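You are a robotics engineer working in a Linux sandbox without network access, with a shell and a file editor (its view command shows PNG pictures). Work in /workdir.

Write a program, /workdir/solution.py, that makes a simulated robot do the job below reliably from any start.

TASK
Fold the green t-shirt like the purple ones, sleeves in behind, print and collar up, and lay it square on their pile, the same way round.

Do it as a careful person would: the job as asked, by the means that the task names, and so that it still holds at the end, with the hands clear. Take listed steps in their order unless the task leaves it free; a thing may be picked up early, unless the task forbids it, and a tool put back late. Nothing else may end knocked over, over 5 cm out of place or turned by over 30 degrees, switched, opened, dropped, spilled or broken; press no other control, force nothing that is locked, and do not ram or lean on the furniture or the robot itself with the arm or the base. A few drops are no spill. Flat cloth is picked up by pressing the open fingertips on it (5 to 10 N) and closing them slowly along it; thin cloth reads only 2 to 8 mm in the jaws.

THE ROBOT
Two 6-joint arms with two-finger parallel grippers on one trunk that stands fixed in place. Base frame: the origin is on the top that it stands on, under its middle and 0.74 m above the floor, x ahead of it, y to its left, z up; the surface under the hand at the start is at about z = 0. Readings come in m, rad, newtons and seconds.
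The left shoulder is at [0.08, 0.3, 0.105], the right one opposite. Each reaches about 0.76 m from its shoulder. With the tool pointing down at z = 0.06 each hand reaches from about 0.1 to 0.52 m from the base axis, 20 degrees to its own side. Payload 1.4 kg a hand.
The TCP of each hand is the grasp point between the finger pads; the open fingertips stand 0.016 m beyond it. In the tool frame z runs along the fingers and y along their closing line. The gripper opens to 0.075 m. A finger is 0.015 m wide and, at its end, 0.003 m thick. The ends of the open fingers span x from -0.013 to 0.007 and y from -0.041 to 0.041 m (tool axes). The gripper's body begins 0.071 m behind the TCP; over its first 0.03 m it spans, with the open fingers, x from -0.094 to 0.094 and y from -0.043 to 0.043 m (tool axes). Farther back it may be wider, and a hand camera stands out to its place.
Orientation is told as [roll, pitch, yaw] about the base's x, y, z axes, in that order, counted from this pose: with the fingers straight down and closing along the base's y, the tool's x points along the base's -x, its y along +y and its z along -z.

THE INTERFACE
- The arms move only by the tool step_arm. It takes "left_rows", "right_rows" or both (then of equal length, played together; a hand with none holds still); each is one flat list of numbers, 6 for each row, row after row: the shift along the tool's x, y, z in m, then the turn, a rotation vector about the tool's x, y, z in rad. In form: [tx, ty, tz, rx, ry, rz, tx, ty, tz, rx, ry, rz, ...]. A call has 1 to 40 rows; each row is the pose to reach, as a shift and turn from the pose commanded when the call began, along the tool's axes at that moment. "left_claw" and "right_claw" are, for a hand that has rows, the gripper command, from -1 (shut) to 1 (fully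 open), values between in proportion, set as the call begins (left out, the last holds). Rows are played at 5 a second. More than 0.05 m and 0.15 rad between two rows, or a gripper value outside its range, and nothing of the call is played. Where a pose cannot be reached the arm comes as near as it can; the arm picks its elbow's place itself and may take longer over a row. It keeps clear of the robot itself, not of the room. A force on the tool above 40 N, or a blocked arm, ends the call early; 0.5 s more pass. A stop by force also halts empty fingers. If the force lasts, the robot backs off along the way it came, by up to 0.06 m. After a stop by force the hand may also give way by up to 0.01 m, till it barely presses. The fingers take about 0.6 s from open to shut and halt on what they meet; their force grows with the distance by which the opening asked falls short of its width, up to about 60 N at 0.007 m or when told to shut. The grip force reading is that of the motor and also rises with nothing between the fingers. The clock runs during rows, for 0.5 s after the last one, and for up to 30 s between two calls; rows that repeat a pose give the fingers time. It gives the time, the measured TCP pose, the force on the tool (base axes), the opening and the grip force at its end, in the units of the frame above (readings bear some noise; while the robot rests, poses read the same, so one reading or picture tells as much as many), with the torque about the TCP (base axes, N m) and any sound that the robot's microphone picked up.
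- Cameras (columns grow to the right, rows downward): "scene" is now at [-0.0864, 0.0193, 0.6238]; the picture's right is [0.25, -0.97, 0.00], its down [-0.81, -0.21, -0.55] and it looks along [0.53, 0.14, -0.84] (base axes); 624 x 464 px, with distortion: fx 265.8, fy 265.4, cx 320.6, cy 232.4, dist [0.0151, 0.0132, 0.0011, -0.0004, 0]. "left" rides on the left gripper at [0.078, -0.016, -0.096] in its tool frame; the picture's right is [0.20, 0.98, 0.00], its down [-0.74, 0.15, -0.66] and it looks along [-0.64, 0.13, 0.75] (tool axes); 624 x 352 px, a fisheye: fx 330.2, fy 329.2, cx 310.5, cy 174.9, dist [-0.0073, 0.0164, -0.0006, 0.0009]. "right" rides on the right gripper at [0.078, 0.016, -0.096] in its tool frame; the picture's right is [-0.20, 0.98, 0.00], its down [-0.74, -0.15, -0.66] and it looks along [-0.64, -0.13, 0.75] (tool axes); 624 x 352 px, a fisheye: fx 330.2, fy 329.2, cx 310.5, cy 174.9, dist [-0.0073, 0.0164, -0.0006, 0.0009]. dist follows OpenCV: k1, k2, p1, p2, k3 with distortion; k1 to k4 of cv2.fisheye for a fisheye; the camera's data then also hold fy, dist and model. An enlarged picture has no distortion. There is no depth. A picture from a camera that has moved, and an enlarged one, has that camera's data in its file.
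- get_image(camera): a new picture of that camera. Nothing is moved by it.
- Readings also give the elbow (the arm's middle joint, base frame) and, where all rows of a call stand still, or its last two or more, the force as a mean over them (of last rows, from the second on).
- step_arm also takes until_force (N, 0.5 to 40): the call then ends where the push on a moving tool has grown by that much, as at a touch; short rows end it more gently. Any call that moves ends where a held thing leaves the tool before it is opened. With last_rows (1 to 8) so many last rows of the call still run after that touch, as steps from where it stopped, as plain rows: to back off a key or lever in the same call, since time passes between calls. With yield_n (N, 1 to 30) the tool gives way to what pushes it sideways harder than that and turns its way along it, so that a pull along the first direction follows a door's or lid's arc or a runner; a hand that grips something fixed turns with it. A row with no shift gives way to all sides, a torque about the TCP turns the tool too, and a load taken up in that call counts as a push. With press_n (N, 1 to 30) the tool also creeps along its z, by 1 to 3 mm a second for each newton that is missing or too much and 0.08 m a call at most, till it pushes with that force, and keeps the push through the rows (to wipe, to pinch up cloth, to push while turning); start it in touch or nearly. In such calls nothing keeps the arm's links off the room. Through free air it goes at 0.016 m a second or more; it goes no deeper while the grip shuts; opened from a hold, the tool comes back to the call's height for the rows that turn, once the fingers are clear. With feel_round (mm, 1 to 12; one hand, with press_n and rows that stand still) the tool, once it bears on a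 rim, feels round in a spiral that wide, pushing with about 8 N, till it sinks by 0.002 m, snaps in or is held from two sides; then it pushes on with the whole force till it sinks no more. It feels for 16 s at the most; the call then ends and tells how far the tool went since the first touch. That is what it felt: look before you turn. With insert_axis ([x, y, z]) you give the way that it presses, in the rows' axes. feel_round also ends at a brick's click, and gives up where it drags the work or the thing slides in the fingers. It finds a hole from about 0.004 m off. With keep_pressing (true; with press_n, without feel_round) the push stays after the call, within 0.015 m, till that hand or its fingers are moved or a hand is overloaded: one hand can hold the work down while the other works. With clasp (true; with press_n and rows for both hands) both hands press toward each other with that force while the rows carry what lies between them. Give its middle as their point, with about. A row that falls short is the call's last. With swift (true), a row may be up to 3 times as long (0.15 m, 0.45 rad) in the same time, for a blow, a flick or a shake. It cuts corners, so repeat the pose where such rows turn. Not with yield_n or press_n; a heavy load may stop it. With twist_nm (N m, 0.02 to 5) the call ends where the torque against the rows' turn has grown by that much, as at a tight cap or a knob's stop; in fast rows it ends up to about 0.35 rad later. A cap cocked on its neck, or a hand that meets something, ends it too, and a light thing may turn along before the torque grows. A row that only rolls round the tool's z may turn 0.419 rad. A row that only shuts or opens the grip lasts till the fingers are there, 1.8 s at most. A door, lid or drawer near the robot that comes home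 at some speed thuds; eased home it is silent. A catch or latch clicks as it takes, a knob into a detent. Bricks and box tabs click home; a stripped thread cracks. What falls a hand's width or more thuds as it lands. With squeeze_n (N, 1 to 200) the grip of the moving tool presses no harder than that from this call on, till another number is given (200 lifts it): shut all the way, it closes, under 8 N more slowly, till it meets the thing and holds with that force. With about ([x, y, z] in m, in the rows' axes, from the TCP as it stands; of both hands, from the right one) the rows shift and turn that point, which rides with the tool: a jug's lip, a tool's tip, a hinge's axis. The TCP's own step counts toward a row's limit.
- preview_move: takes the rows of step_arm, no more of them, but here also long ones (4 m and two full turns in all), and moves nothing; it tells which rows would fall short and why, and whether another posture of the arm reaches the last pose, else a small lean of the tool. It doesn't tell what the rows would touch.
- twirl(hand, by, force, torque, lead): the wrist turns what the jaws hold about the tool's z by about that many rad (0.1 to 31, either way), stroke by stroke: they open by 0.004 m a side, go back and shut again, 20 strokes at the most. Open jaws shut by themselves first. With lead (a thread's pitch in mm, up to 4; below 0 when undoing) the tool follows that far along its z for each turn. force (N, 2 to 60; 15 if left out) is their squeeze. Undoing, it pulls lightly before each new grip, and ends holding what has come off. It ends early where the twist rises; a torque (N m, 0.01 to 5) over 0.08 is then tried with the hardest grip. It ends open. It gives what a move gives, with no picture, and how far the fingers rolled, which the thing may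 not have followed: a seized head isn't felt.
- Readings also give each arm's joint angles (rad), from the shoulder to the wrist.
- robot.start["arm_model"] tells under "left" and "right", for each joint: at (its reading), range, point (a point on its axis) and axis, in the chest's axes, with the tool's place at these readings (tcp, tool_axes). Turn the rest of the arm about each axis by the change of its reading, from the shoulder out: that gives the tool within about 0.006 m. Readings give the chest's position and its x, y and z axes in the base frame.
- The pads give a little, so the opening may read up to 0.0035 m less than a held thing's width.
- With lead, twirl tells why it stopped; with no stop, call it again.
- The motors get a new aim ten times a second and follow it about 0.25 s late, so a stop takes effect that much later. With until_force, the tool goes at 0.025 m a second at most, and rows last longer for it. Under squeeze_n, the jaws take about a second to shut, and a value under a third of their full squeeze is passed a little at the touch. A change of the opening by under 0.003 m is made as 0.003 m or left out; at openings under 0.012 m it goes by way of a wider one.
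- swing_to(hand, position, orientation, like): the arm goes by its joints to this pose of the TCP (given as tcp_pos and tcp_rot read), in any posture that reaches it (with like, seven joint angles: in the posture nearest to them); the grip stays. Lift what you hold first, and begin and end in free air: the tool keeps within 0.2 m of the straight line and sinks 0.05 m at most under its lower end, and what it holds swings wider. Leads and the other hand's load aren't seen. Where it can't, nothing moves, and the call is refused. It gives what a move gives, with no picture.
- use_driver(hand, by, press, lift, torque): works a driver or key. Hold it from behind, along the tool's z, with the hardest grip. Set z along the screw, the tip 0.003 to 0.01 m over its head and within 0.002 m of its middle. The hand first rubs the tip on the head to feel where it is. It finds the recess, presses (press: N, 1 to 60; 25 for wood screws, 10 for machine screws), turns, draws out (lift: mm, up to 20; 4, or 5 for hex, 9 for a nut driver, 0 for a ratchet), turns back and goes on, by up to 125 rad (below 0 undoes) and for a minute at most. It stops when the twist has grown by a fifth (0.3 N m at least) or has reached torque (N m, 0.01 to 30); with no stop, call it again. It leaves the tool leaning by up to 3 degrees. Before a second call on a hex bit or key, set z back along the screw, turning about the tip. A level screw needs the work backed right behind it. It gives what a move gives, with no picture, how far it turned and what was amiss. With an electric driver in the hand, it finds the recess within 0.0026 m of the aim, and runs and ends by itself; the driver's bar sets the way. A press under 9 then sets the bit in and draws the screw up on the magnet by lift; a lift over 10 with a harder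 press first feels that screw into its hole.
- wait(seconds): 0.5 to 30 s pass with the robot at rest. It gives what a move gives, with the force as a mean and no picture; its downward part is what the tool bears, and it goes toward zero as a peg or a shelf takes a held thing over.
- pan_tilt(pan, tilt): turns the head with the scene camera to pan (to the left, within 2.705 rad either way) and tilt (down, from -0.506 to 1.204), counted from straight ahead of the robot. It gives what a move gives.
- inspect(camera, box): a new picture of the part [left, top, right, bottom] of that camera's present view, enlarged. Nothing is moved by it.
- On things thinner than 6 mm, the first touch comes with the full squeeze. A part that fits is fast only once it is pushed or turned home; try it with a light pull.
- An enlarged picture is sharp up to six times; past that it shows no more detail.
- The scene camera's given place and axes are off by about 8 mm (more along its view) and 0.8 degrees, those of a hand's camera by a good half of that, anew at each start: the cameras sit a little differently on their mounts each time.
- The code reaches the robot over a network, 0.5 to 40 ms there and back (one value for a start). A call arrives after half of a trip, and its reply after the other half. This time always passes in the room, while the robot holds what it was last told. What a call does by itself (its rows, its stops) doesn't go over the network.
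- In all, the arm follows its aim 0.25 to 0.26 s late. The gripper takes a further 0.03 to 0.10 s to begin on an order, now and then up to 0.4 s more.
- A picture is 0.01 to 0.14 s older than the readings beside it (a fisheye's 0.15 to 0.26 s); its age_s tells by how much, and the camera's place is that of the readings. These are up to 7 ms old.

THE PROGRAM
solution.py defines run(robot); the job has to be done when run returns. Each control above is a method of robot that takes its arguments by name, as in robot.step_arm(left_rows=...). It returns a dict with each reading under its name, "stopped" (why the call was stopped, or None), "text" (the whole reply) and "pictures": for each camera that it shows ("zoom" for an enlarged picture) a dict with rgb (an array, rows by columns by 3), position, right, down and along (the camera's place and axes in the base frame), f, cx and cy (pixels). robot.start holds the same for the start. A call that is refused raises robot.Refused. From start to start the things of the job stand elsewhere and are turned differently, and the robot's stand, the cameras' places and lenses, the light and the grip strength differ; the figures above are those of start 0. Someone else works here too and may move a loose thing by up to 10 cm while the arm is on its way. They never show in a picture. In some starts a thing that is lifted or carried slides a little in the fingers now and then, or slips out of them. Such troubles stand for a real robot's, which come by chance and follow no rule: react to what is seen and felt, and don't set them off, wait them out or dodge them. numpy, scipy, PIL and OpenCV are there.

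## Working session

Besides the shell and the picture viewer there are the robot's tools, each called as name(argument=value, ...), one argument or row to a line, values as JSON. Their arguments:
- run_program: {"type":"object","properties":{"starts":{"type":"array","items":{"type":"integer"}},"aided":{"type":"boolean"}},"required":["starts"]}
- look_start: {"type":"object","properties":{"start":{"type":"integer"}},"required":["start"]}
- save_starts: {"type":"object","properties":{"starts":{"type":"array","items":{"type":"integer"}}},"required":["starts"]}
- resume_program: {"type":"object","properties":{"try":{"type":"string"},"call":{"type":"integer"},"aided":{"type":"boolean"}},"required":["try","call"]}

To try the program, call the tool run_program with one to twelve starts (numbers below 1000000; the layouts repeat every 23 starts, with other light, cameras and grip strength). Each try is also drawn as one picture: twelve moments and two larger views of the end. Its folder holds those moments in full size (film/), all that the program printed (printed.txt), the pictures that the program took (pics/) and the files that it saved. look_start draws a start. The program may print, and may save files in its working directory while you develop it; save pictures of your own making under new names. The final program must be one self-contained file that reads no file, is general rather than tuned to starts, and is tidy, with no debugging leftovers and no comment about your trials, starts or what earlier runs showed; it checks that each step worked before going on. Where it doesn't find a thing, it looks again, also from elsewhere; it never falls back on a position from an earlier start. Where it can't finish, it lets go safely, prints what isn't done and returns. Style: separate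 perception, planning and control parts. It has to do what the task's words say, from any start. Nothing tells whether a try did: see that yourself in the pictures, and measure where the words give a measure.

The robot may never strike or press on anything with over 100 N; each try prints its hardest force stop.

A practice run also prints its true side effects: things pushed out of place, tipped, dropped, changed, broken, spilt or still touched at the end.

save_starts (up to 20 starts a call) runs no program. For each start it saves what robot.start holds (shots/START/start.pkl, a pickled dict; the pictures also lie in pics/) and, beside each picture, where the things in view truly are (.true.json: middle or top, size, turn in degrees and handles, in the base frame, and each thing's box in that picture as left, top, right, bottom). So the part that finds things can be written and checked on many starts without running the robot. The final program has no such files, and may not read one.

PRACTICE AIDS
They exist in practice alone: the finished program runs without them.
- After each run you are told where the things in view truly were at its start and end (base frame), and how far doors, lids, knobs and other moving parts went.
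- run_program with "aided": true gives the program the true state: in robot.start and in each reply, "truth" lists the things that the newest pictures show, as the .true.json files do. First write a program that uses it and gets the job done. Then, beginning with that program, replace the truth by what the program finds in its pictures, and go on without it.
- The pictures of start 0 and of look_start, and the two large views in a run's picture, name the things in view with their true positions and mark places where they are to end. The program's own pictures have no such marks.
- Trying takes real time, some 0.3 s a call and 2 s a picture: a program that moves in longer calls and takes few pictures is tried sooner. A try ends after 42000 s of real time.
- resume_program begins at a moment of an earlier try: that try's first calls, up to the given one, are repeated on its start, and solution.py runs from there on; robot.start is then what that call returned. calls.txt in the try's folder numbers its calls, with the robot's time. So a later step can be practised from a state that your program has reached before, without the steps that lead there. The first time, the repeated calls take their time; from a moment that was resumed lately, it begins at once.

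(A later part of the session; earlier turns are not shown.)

```bash
cd /workdir/dev; cp ../solution.py old/final093.py; rm -rf old/src093; cp -r src old/src093; wc -l ../solution.py; grep -c '#D' ../solution.py; python3 -m py_compile ../solution.py && echo ok; diff old/final092.py ../solution.py
```

```text
1418 ../solution.py
0
ok
304,306c304,308
<         """The share of a packet's face, below its collar, that lies in the shade of creases."""
<         light = self.rgb[(packet.beyond(self.xy) < -0.02) & (packet.local(self.xy)[..., 0] > -0.03), 1]
<         return np.mean(light < 0.7 * np.median(light))
---
>         """The share of a packet's face, below its collar, that lies in the narrow shadows of creases."""
>         face = (packet.beyond(self.xy) < -0.02) & (packet.local(self.xy)[..., 0] > -0.03)
>         light = np.minimum(self.rgb[..., 1], np.median(self.rgb[face, 1]))
>         around = cv2.morphologyEx(light, cv2.MORPH_CLOSE, np.ones((13, 13), np.uint8))
>         return np.mean(light[face] < 0.8 * around[face])
361c363
<         self.sticks_out, self.logo = self.beyond(outline).max(), self.local(logo)
---
>         self.logo = self.local(logo)
365a368,371
>     def sticks_out(self, pile):
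>         """How far any of its cloth stands out both from its own rectangle and from the pile under it."""
>         return np.minimum(self.beyond(self.outline), pile.beyond(self.outline)).max()
> 
1384,1387c1390,1395
<         if off > 0.025 or np.abs(packet.size - self.pile.size).max() > 0.025 or packet.sticks_out > 0.015:
<             raise NotDone(f"its corners lie up to {off * 100:.1f} cm off the pile's, "
<                           f"and cloth sticks out by {packet.sticks_out * 100:.1f} cm")
<         if self.head.view(PILE_TOP + 0.02).creased(packet) > 0.01:
---
>         misfit, out = np.abs(packet.size - self.pile.size).max(), packet.sticks_out(self.pile)
>         if max(off, misfit) > 0.025:
>             raise NotDone(f"its corners are up to {off * 100:.1f} cm and its size {misfit * 100:.1f} cm off the pile's")
>         if out > 0.015:
>             raise NotDone(f"cloth sticks out by {out * 100:.1f} cm")
>         if self.head.view(PILE_TOP + 0.02).creased(packet) > 0.005:
```

run_program(
  starts=[4011,4013,4015,4016,4018,4019,4020,4021,4022,4023],
)

```text
start 4011: the program ran to its end; ended at 300 s after 229 calls; force stops 0; side effects: none; picture: runs/093_start4011/film.png
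truly, at the start (base frame, m): green t-shirt middle [0.317, 0.012, 0.002], its own corners (two of the hem, then the upper outer ends) [[0.586, 0.18, 0.002], [0.567, -0.184, 0.003], [0.176, -0.255, 0.003], [0.205, 0.293, 0.003]], the middle of its top edge [0.094, 0.024, 0.002], 100% lying open; folded purple t-shirt middle [0.444, 0.38, 0.031], turned 89.0 degrees; folded purple t-shirt middle [0.439, 0.374, 0.01], turned 87.0 degrees
truly, at the end (base frame, m): green t-shirt middle [0.454, 0.378, 0.053], its own corners (two of the hem, then the upper outer ends) [[0.35, 0.354, 0.051], [0.371, 0.415, 0.05], [0.439, 0.338, 0.063], [0.467, 0.353, 0.047]], the middle of its top edge [0.333, 0.38, 0.047], 28% lying open; folded purple t-shirt middle [0.444, 0.38, 0.031], turned 89.0 degrees; folded purple t-shirt middle [0.438, 0.374, 0.01], turned 87.0 degrees
The green shirt lies folded on the pile.

start 4013: the program ran to its end; ended at 307 s after 239 calls; force stops 0; side effects: none; picture: runs/093_start4013/film.png
truly, at the start (base frame, m): green t-shirt middle [0.325, -0.034, 0.002], its own corners (two of the hem, then the upper outer ends) [[0.572, 0.165, 0.002], [0.597, -0.199, 0.003], [0.217, -0.317, 0.003], [0.18, 0.231, 0.003]], the middle of its top edge [0.102, -0.05, 0.002], 100% lying open; folded purple t-shirt middle [0.433, 0.299, 0.031], turned 100.0 degrees; folded purple t-shirt middle [0.428, 0.291, 0.01], turned 97.0 degrees
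truly, at the end (base frame, m): green t-shirt middle [0.44, 0.306, 0.053], its own corners (two of the hem, then the upper outer ends) [[0.35, 0.263, 0.054], [0.344, 0.319, 0.055], [0.423, 0.255, 0.061], [0.493, 0.279, 0.048]], the middle of its top edge [0.324, 0.294, 0.048], 27% lying open; folded purple t-shirt middle [0.432, 0.298, 0.031], turned 100.0 degrees; folded purple t-shirt middle [0.428, 0.291, 0.01], turned 97.0 degrees
The green shirt lies folded on the pile.

start 4015: the program ran to its end; ended at 293 s after 231 calls; force stops 0; side effects: none; picture: runs/093_start4015/film.png
truly, at the start (base frame, m): green t-shirt middle [0.308, 0.03, 0.002], its own corners (two of the hem, then the upper outer ends) [[0.578, 0.198, 0.002], [0.557, -0.167, 0.003], [0.166, -0.237, 0.003], [0.197, 0.311, 0.003]], the middle of its top edge [0.084, 0.043, 0.002], 100% lying open; folded purple t-shirt middle [0.431, 0.39, 0.031], turned 88.0 degrees; folded purple t-shirt middle [0.425, 0.384, 0.01], turned 86.0 degrees
truly, at the end (base frame, m): green t-shirt middle [0.433, 0.39, 0.053], its own corners (two of the hem, then the upper outer ends) [[0.34, 0.37, 0.05], [0.345, 0.438, 0.05], [0.4, 0.35, 0.06], [0.462, 0.37, 0.046]], the middle of its top edge [0.312, 0.381, 0.044], 28% lying open; folded purple t-shirt middle [0.43, 0.389, 0.031], turned 88.0 degrees; folded purple t-shirt middle [0.424, 0.383, 0.01], turned 86.0 degrees
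The green shirt lies folded on the pile.

start 4016: the program ran to its end; ended at 300 s after 248 calls; force stops 0; side effects: none; picture: runs/093_start4016/film.png
truly, at the start (base frame, m): green t-shirt middle [0.299, -0.026, 0.002], its own corners (two of the hem, then the upper outer ends) [[0.553, 0.164, 0.002], [0.564, -0.201, 0.003], [0.18, -0.304, 0.003], [0.164, 0.245, 0.003]], the middle of its top edge [0.075, -0.033, 0.002], 100% lying open; folded purple t-shirt middle [0.387, 0.357, 0.031], turned 102.0 degrees; folded purple t-shirt middle [0.383, 0.35, 0.01], turned 99.0 degrees
truly, at the end (base frame, m): green t-shirt middle [0.394, 0.353, 0.052], its own corners (two of the hem, then the upper outer ends) [[0.312, 0.309, 0.051], [0.296, 0.366, 0.054], [0.375, 0.306, 0.057], [0.391, 0.356, 0.046]], the middle of its top edge [0.284, 0.339, 0.044], 28% lying open; folded purple t-shirt middle [0.387, 0.356, 0.031], turned 102.0 degrees; folded purple t-shirt middle [0.383, 0.349, 0.01], turned 99.0 degrees
The green shirt lies folded on the pile.

start 4018: the program ran to its end; ended at 317 s after 245 calls; force stops 0; side effects: none; picture: runs/093_start4018/film.png
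truly, at the start (base frame, m): green t-shirt middle [0.317, 0.002, 0.002], its own corners (two of the hem, then the upper outer ends) [[0.586, 0.171, 0.002], [0.567, -0.193, 0.003], [0.176, -0.265, 0.003], [0.205, 0.283, 0.003]], the middle of its top edge [0.094, 0.014, 0.002], 100% lying open; folded purple t-shirt middle [0.467, 0.372, 0.031], turned 82.0 degrees; folded purple t-shirt middle [0.46, 0.367, 0.01], turned 80.0 degrees
truly, at the end (base frame, m): green t-shirt middle [0.471, 0.37, 0.054], its own corners (two of the hem, then the upper outer ends) [[0.372, 0.358, 0.056], [0.393, 0.435, 0.049], [0.441, 0.325, 0.066], [0.499, 0.339, 0.048]], the middle of its top edge [0.353, 0.384, 0.044], 27% lying open; folded purple t-shirt middle [0.466, 0.372, 0.031], turned 82.0 degrees; folded purple t-shirt middle [0.46, 0.366, 0.01], turned 79.0 degrees
The green shirt lies folded on the pile.

start 4019: the program ran to its end; ended at 303 s after 241 calls; force stops 0; side effects: none; picture: runs/093_start4019/film.png
truly, at the start (base frame, m): green t-shirt middle [0.316, -0.007, 0.002], its own corners (two of the hem, then the upper outer ends) [[0.558, 0.199, 0.002], [0.592, -0.164, 0.003], [0.216, -0.292, 0.003], [0.164, 0.255, 0.003]], the middle of its top edge [0.093, -0.028, 0.002], 100% lying open; folded purple t-shirt middle [0.415, 0.347, 0.031], turned 90.0 degrees; folded purple t-shirt middle [0.409, 0.341, 0.01], turned 87.0 degrees
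truly, at the end (base frame, m): green t-shirt middle [0.425, 0.35, 0.053], its own corners (two of the hem, then the upper outer ends) [[0.325, 0.323, 0.05], [0.337, 0.396, 0.05], [0.413, 0.321, 0.058], [0.465, 0.326, 0.046]], the middle of its top edge [0.303, 0.353, 0.048], 28% lying open; folded purple t-shirt middle [0.414, 0.347, 0.031], turned 90.0 degrees; folded purple t-shirt middle [0.409, 0.341, 0.01], turned 87.0 degrees
The green shirt lies folded on the pile.

start 4020: the program ran to its end; ended at 300 s after 235 calls; force stops 0; side effects: none; picture: runs/093_start4020/film.png
truly, at the start (base frame, m): green t-shirt middle [0.31, 0.05, 0.002], its own corners (two of the hem, then the upper outer ends) [[0.587, 0.204, 0.002], [0.549, -0.159, 0.003], [0.155, -0.21, 0.003], [0.212, 0.336, 0.003]], the middle of its top edge [0.087, 0.073, 0.002], 100% lying open; folded purple t-shirt middle [0.392, 0.434, 0.031], turned 90.0 degrees; folded purple t-shirt middle [0.387, 0.427, 0.01], turned 88.0 degrees
truly, at the end (base frame, m): green t-shirt middle [0.401, 0.435, 0.054], its own corners (two of the hem, then the upper outer ends) [[0.292, 0.403, 0.059], [0.325, 0.466, 0.05], [0.397, 0.399, 0.062], [0.438, 0.395, 0.052]], the middle of its top edge [0.287, 0.44, 0.061], 26% lying open; folded purple t-shirt middle [0.391, 0.433, 0.031], turned 90.0 degrees; folded purple t-shirt middle [0.386, 0.427, 0.01], turned 87.0 degrees
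The green shirt lies folded on the pile.

start 4021: the program ran to its end; ended at 287 s after 236 calls; force stops 0; side effects: none; picture: runs/093_start4021/film.png
truly, at the start (base frame, m): green t-shirt middle [0.311, -0.022, 0.002], its own corners (two of the hem, then the upper outer ends) [[0.581, 0.146, 0.002], [0.561, -0.219, 0.003], [0.169, -0.289, 0.003], [0.199, 0.259, 0.003]], the middle of its top edge [0.088, -0.01, 0.002], 100% lying open; folded purple t-shirt middle [0.456, 0.347, 0.031], turned 79.0 degrees; folded purple t-shirt middle [0.45, 0.342, 0.01], turned 76.0 degrees
truly, at the end (base frame, m): green t-shirt middle [0.462, 0.346, 0.053], its own corners (two of the hem, then the upper outer ends) [[0.361, 0.339, 0.05], [0.381, 0.41, 0.053], [0.429, 0.308, 0.065], [0.487, 0.305, 0.046]], the middle of its top edge [0.342, 0.367, 0.047], 28% lying open; folded purple t-shirt middle [0.456, 0.346, 0.031], turned 79.0 degrees; folded purple t-shirt middle [0.449, 0.341, 0.01], turned 76.0 degrees
The green shirt lies folded on the pile.

start 4022: the program ran to its end; ended at 293 s after 228 calls; force stops 0; side effects: none; picture: runs/093_start4022/film.png
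truly, at the start (base frame, m): green t-shirt middle [0.31, 0.035, 0.002], its own corners (two of the hem, then the upper outer ends) [[0.59, 0.184, 0.002], [0.545, -0.178, 0.003], [0.15, -0.221, 0.003], [0.218, 0.323, 0.003]], the middle of its top edge [0.088, 0.063, 0.002], 100% lying open; folded purple t-shirt middle [0.431, 0.41, 0.031], turned 80.0 degrees; folded purple t-shirt middle [0.424, 0.405, 0.01], turned 77.0 degrees
truly, at the end (base frame, m): green t-shirt middle [0.438, 0.411, 0.053], its own corners (two of the hem, then the upper outer ends) [[0.344, 0.411, 0.052], [0.354, 0.487, 0.058], [0.402, 0.38, 0.061], [0.485, 0.373, 0.059]], the middle of its top edge [0.326, 0.436, 0.058], 27% lying open; folded purple t-shirt middle [0.429, 0.409, 0.031], turned 80.0 degrees; folded purple t-shirt middle [0.422, 0.404, 0.01], turned 77.0 degrees
The green shirt lies folded on the pile.

start 4023: the program ran to its end; ended at 300 s after 237 calls; force stops 0; side effects: none; picture: runs/093_start4023/film.png
truly, at the start (base frame, m): green t-shirt middle [0.302, -0.025, 0.002], its own corners (two of the hem, then the upper outer ends) [[0.56, 0.159, 0.002], [0.563, -0.206, 0.003], [0.177, -0.301, 0.003], [0.173, 0.248, 0.003]], the middle of its top edge [0.078, -0.027, 0.002], 100% lying open; folded purple t-shirt middle [0.416, 0.365, 0.031], turned 85.0 degrees; folded purple t-shirt middle [0.409, 0.36, 0.01], turned 82.0 degrees
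truly, at the end (base frame, m): green t-shirt middle [0.423, 0.37, 0.052], its own corners (two of the hem, then the upper outer ends) [[0.335, 0.363, 0.05], [0.332, 0.423, 0.05], [0.409, 0.341, 0.059], [0.45, 0.32, 0.047]], the middle of its top edge [0.303, 0.383, 0.048], 28% lying open; folded purple t-shirt middle [0.415, 0.365, 0.031], turned 85.0 degrees; folded purple t-shirt middle [0.409, 0.36, 0.01], turned 82.0 degrees
The green shirt lies folded on the pile.
```

```bash
cd /workdir/dev; python3 fin.py 4 310 093; python3 x12.py 093; python3 x8.py 093; cat x12.py; cat fin.py
```

```text
4011 [125 6 -8] [125 4 0] [121 3 1] => [5 0] 2deg [7 8] off 12 out [12 9] over 11 crease 0.0
4013 [116 7 -16] [119 4 -10] [118 9 -10] => [7 8] 2deg [-3 2] off 14 out [12 3] over 13 crease 0.0
4015 [112 5 -21] [109 4 -18] => [-3 1] 4deg [4 3] off 12 out [9 9] over 16 crease 0.0
4016 [114 -12 10] [114 -3 -7] [113 -5 -7] => [3 -4] 1deg [-8 7] off 10 out [15 7] over 14 crease 0.0
4018 [117 -7 10] [120 2 -1] [118 1 -1] => [3 2] 0deg [8 5] off 8 out [12 12] over 13 crease 0.0
4019 [124 9 -12] [124 4 -9] [121 3 -7] => [4 5] -1deg [3 4] off 9 out [12 10] over 11 crease 0.0
4020 [119 17 -18] [118 4 0] [116 2 1] => [5 4] -2deg [-9 -2] off 13 out [7 6] over 10 crease 0.1
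4021 [119 2 -7] [118 1 -8] => [0 0] 2deg [3 2] off 6 out [10 9] over 9 crease 0.0
4022 [117 4 1] [115 2 3] => [4 4] -3deg [-7 -2] off 13 out [12 7] over 7 crease 0.1
4023 [124 13 -10] [124 6 0] [121 5 4] => [2 6] -1deg [4 12] off 14 out [13 13] over 16 crease 0.0
093 4011 [237, 205] 15 [94, 86] 56 [61, 57, 57, 56, 55, 64, 60]
093 4013 [240, 208] 24 [91, 95] 66 [77, 71, 67, 66, 70, 72, 64]
093 4015 [237, 204] 16 [96, 86] 55 [68, 62, 64, 60, 54, 53, 55]
093 4016 [227, 207] 10 [86, 91] 51 [62, 52, 50, 55, 64, 68, 58]
093 4018 [235, 199] 15 [98, 92] 49 [58, 51, 48, 49, 54, 61, 58]
093 4019 [229, 200] 9 [95, 91] 58 [66, 62, 57, 58, 61, 66, 61]
093 4020 [242, 201] 27 [91, 97] 65 [75, 71, 72, 71, 72, 72, 62]
093 4021 [234, 208] 15 [102, 91] 57 [61, 56, 57, 59, 63, 70, 60]
093 4022 [233, 204] 18 [102, 99] 61 [73, 68, 66, 63, 65, 67, 60]
093 4023 [238, 211] 13 [97, 86] 52 [59, 56, 51, 51, 51, 55, 63]
"""drape measurements and final corners from the pictures of final-build runs (head camera recalibrated offline)"""
import sys,glob,os,numpy as np,cv2,math
V={}
src="".join(l for f in sorted(glob.glob('src/*.py')) for l in open(f) if not l.rstrip('\n').endswith('  #D'))
exec(src)
from per0 import load
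mm=lambda x: str(np.round(np.asarray(x)*1000).astype(int).tolist()).replace(',','')
gauge=ShirtGauge()
for d in [d for r in sys.argv[1:] for d in sorted(glob.glob('../runs/%s*'%r))]:
    fs=sorted(glob.glob(d+'/pics/*.png')); kinds=[os.path.basename(f)[4:-4] for f in fs]; Z=[i for i,k in enumerate(kinds) if k=='zoom']
    H=HeadCamera.__new__(HeadCamera); H.area=np.array([[0,0.7],[-0.7,0.65]]); H.error=np.zeros(6)
    def use(i):
        pic=load(fs[i]); H.picture=lambda:placed(pic,pic['position']+H.error[:3],rot(H.error[3:])@axes_of(pic))
    use(Z[2]); v=H.view(); H.learn(gauge,fit_shirt(v.outline(v.masks['green']))[0])
    k=max(i for i in range(1,len(fs)-1) if kinds[i-1:i+2]==['left','zoom','zoom']); j=Z.index(k)
    use(Z[j-1]); pile=H.box('purple',0.008,0.03); pk=H.box('green',0.004,0.016); H.area=np.c_[pile.o[:2]-0.22,pile.o[:2]+0.22]; out=[]
    for i in Z[j+2+os.path.exists(d+'/log.txt'):-2]:
        use(i); g=H.green(PILE_TOP+0.004,PILE_TOP+0.02); laid=Shape(g,pile)
        try: out.append(mm([*find_far_end(g,pile,pk.width),laid.end(0.07,1)-laid.end(-0.07,1)]))
        except Trouble: out.append('-')
    use(Z[-1])
    try: b=H.box('green',PILE_TOP+0.004,PILE_TOP+0.016)
    except Trouble: print(d[-4:],'not on pile'); continue
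    print(d[-4:],*out,'=>',mm(pile.local(b.o)),'%.0fdeg'%math.degrees(b.yaw-pile.yaw),mm(b.size-pile.size),'off',mm(np.abs(pile.local(b.corners())-pile.local(pile.corners())).max()),'out',mm([b.sticks_out(b),b.sticks_out(pile)]),'over',mm(pile.beyond(b.outline).max()),'crease %.1f'%(100*H.view(PILE_TOP+0.02).creased(b)))
"""fin.py cols px run[/starts] ... : last zoom picture of each run, cropped round the green cloth (works without log)"""
import sys,glob,cv2,numpy as np
cols,W=int(sys.argv[1]),int(sys.argv[2]); ims=[]
for a in sys.argv[3:]:
    a,_,n=a.partition('#')
    r,_,sts=a.partition('/')
    ds=sorted(glob.glob('/workdir/runs/%s_*'%r),key=lambda d:(len(d),d))
    if sts: ds=[x for s in sts.split(',') for x in ds if x.split('start')[-1]==s]
    for d in ds:
      for k in (n or '-1').split(','):
        f=sorted(glob.glob(d+'/pics/*zoom.png'))[int(k)]; im=cv2.imread(f); x=cv2.GaussianBlur(im,(0,0),1).astype(float); s=x.sum(2)+15
        m=((x[...,1]-x[...,2])/s>0.07)&((x[...,1]-x[...,0])/s>0.03)
        c=max(cv2.findContours(m.astype('u1'),0,1)[0],key=cv2.contourArea); bx,by,w,h=cv2.boundingRect(c); R=0.62*max(w,h)
        M=np.array([[W/2/R,0,W/2-(bx+w/2)*W/2/R],[0,W/2/R,W/2-(by+h/2+0.04*h)*W/2/R]])
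        o=cv2.warpAffine(im,M,(W,W),flags=cv2.INTER_CUBIC)
        t=d.split('start')[-1]; cv2.putText(o,t,(4,14),0,0.45,(0,0,0),3); cv2.putText(o,t,(4,14),0,0.45,(0,255,255),1); ims.append(o)
while len(ims)%cols: ims.append(np.zeros_like(ims[0]))
cv2.imwrite('/workdir/pics/m.png',np.vstack([np.hstack(ims[i:i+cols]) for i in range(0,len(ims),cols)]))
```

View /workdir/pics/m.png

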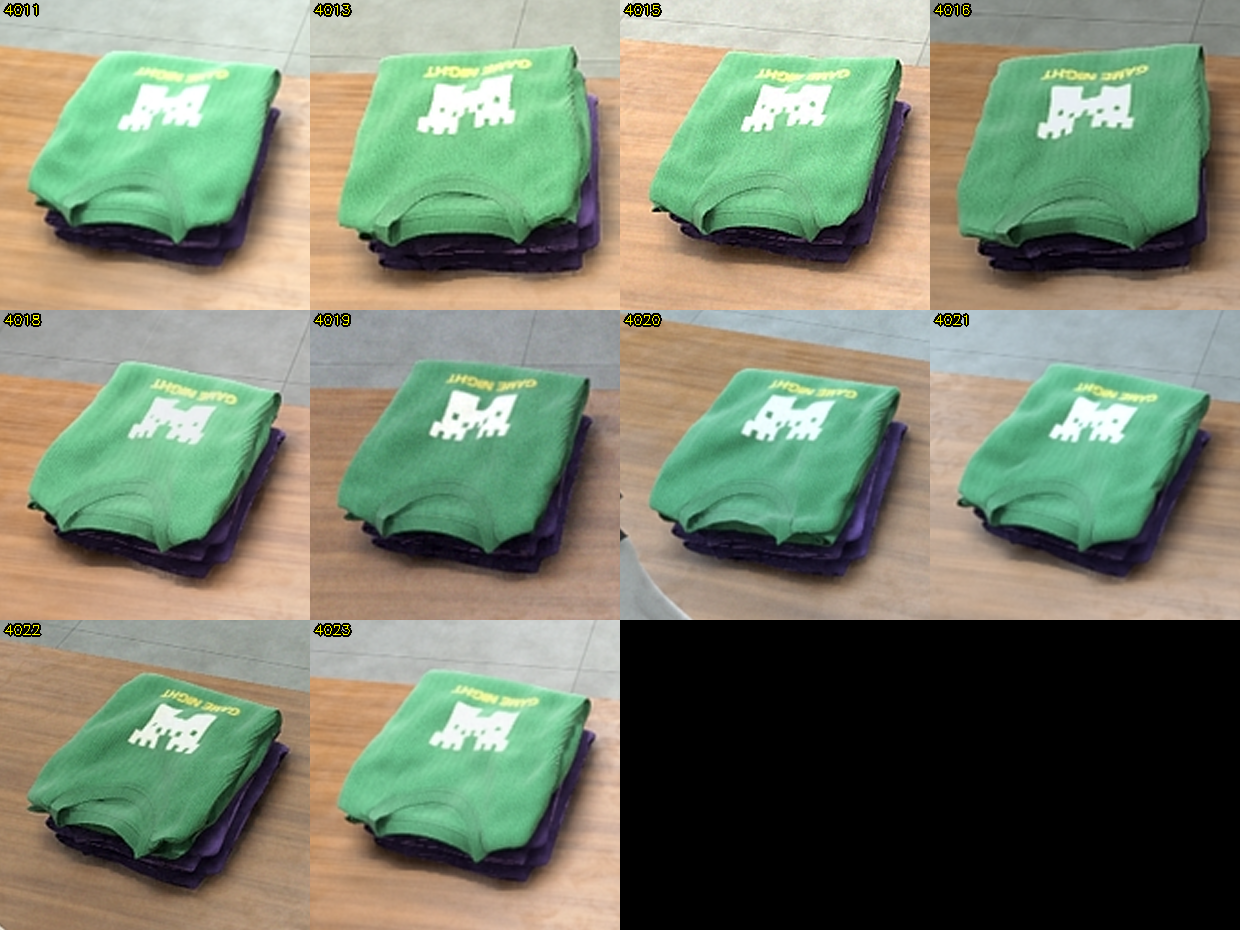

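```bash
cd /workdir/dev; cat x16.py; python3 x16.py 093_start4015 093_start4016 093_start4023
```

```text
import sys,glob,os,numpy as np,cv2,math
V={}
exec("".join(l for f in sorted(glob.glob('src/*.py')) for l in open(f) if not l.rstrip('\n').endswith('  #D')))
from per0 import load
gauge=ShirtGauge(); cols=[]
for d in [d for r in sys.argv[1:] for d in sorted(glob.glob('../runs/%s*'%r))]:
    fs=sorted(glob.glob(d+'/pics/*.png')); kinds=[os.path.basename(f)[4:-4] for f in fs]; Z=[i for i,k in enumerate(kinds) if k=='zoom']
    H=HeadCamera.__new__(HeadCamera); H.area=np.array([[0,0.7],[-0.7,0.65]]); H.error=np.zeros(6)
    def use(i):
        pic=load(fs[i]); H.picture=lambda:placed(pic,pic['position']+H.error[:3],rot(H.error[3:])@axes_of(pic))
    use(Z[2]); v=H.view(); H.learn(gauge,fit_shirt(v.outline(v.masks['green']))[0])
    k=max(i for i in range(1,len(fs)-1) if kinds[i-1:i+2]==['left','zoom','zoom']); j=Z.index(k)
    use(Z[j-1]); pile=H.box('purple',0.008,0.03); H.area=np.c_[pile.o[:2]-0.22,pile.o[:2]+0.22]
    use(Z[-1]); b=H.box('green',PILE_TOP+0.004,PILE_TOP+0.016)
    N=410; g=np.linspace(0.17,-0.17,N); U,W=np.meshgrid(g,g,indexing='ij')
    pts=pile.o+U[...,None]*pile.u+W[...,None]*pile.v+(PILE_TOP+0.016)*UP
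    raw=np.ascontiguousarray(np.clip(sample(H.picture(),pts),0,255).astype('u1')[...,::-1]); im=raw.copy()
    px=lambda p:((0.17-pile.local(p)[...,::-1])/0.34*N).astype(np.int32)
    cv2.polylines(im,[px(b.outline)],True,(0,255,255),1); cv2.polylines(im,[px(b.corners()[[0,1,3,2]])],True,(0,0,255),1); cv2.polylines(im,[px(pile.corners()[[0,1,3,2]])],True,(255,0,255),1)
    cv2.circle(im,tuple(px(b.outline[b.beyond(b.outline).argmax()]).tolist()),7,(255,255,255),1)
    t=H.view(PILE_TOP+0.02); m=(b.beyond(t.xy)<-0.02)&(b.local(t.xy)[...,0]>-0.03); L=t.rgb[m,1]
    for p in px(t.xy[m][L<0.7*np.median(L)]): im[p[1],p[0]]=(0,0,255)
    cv2.putText(raw,d[-4:],(4,14),0,0.5,(0,255,255),1); cols.append(np.vstack([raw,im]))
cv2.imwrite('../pics/m.png',np.hstack(cols))
```

View /workdir/pics/m.png

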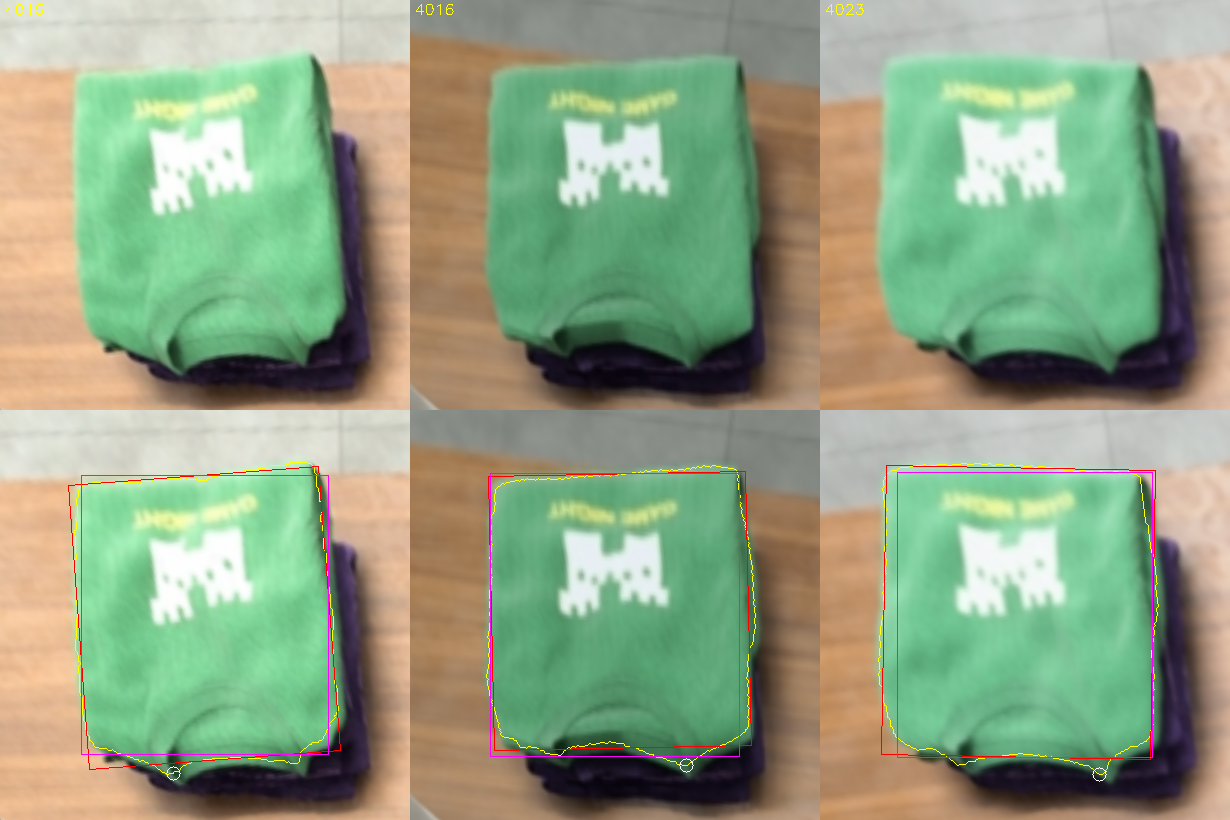

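View /workdir/runs/093_start4023/film.png

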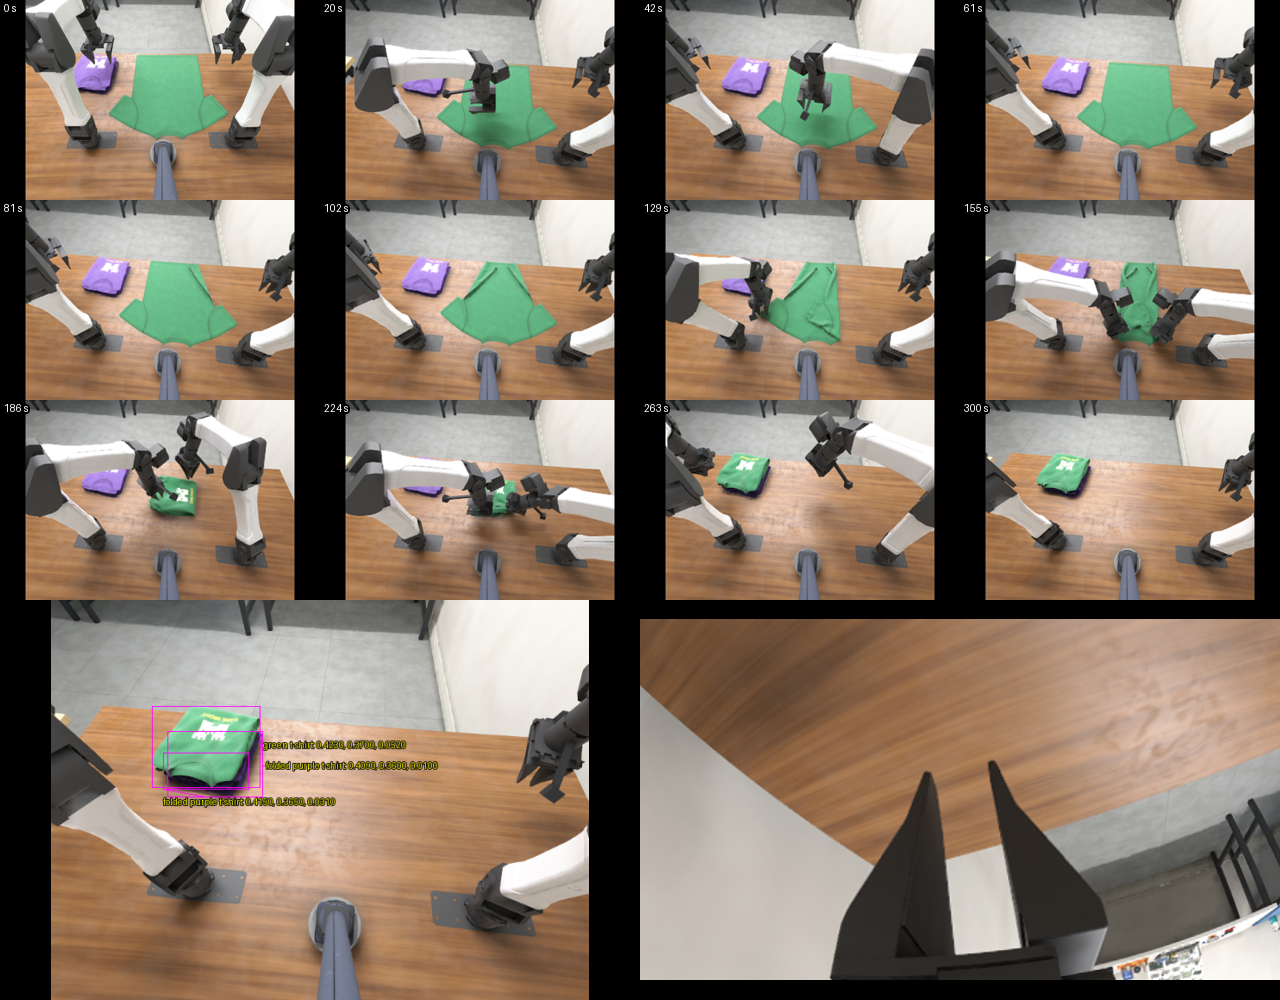

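```bash
cd /workdir; cmp solution.py dev/old/final093.py && echo same; grep -nE 'open\(|imwrite|imread|pickle|truth|np\.save|np\.load|sleep' solution.py; echo ---; grep -nE '^(import|from) ' solution.py; echo ---; grep -n 'print(' solution.py; echo ---; grep -n '#' solution.py; echo ---; grep -niE 'trial|earlier|start [0-9]|debug|todo' solution.py; python3 -m pyflakes solution.py 2>&1 | head; sed -n 1,40p solution.py
```

```text
same
---
7:import math
8:import re
9:from collections import namedtuple
10:from contextlib import suppress
11:from functools import partial
12:from itertools import product
14:import cv2
15:import numpy as np
16:from scipy.optimize import least_squares
17:from scipy.spatial import cKDTree
18:from scipy.spatial.transform import Rotation
---
1416:            print(f"Not done: {'; '.join(name for name, _ in steps[k:])} ({failure}).")
1418:    print("The green shirt lies folded on the pile.")
---
20:# ---------------------------------------------------------------------------------------------------- geometry
26:DOWN = np.diag([-1.0, 1.0, -1.0])  # the tool's axes with the fingers straight down
27:TIP = np.array([-0.003, 0.0, 0.016])  # the fingertips in the tool frame
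117:        self.error = np.zeros(9)  # of the six joints' readings, and of the arm's place
175:# -------------------------------------------------------------------------------------------------- perception
177:# Half the outline of the flat shirt as (u, v), from the middle of its neck round to the hem's corner.
182:FOLD_LINE = 0.097  # from the shirt's middle to where a side is folded over
183:CLOTH = 0.003  # the height of flat cloth
185:GREEN = np.array([0.25, 0.443, 0.307])  # the shares of red, green and blue in the shirt's colour
186:NOTHING_TO_MEASURE = (ValueError, IndexError)  # what numpy raises where a picture shows none of the cloth asked for
476:    SPREAD = np.r_[0.008, 0.008, 0.012, [0.012] * 3, 0.05, 0.05, 0.1]  # of its place and turn, and of the shirt's
528:    # of the joints' readings, of the fingertips' place at the start, and of the camera's place and turn
591:# ---------------------------------------------------------------------------------------------------- planning
596:TAUT = 0.005  # by how much each of two hands pulls the cloth between them
598:                 for sign in (1, -1)]) - TIP  # the corners of the hand's body, from the fingertips
600:# A flap is folded over a crease that meets the hem at FOLD_LINE and leans outward from there. It is pinched a little
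601:# aside of its corner, which lies at (u, v) and points toward an angle, and it is let go at a height above the table.
602:# For each side: how far it is first lifted, how much cloth the roll of its fold takes, and its pull toward the hem.
766:        self.flips = {}  # half a turn for a hand whose wrist doesn't twist that far
811:    PITCH = 0.12  # of the fingers as they take it
816:        self.slant = 0.065  # how much more cloth hangs from the right hand, as a share of the hands' distance
837:    # the pitch, splay and twist of the left and of the right hand
840:    LAST_PITCHES = 0.85, 0.7, 0.55  # of the right hand; the less, the farther its wrist keeps from the left arm's foot
883:# ----------------------------------------------------------------------------------------------------- control
893:    PLAY = np.array([0.007, 0.02, 0.017, 0.019, 0.015, 0.013])  # the angles by which friction holds the joints back
958:    WIDEST, SHUT, EMPTY = 0.075, 0.012, 0.0005  # openings
959:    TOUCH = 11.0  # the upward force beyond which a sinking hand has met the table
983:            done += int(min(self.MOST_ROWS, count - done, *misses[:, 0]))  # a row that falls short is its call's last
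1059:            with suppress(Slip):  # the hold is judged once the fingers are shut
1114:# --------------------------------------------------------------------------------------------------------- job
---
python3.13: No module named pyflakes
"""Fold the green t-shirt like the purple ones and lay it square on their pile.

The shirt lies face down. Its hem corners and sleeves are folded in, and its collar half is peeled over onto its hem
half. The packet is turned on the table to face like the pile; both hands lift it by its open end and drape it there,
and one pats it smooth.
"""
import math
import re
from collections import namedtuple
from contextlib import suppress
from functools import partial
from itertools import product

import cv2
import numpy as np
from scipy.optimize import least_squares
from scipy.spatial import cKDTree
from scipy.spatial.transform import Rotation

# ---------------------------------------------------------------------------------------------------- geometry

SIDES = ("left", "right")
SIGN = {"left": 1, "right": -1}
RIGHT_ANGLE = math.pi / 2
UP = np.array([0.0, 0.0, 1.0])
DOWN = np.diag([-1.0, 1.0, -1.0])  # the tool's axes with the fingers straight down
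TIP = np.array([-0.003, 0.0, 0.016])  # the fingertips in the tool frame
rad = math.radians


class Trouble(Exception):
    """A move or a look went wrong; the step may be tried again."""


class Slip(Trouble):
    """Cloth has left the fingers."""


class NotDone(Exception):
    """A step can't be finished."""
```

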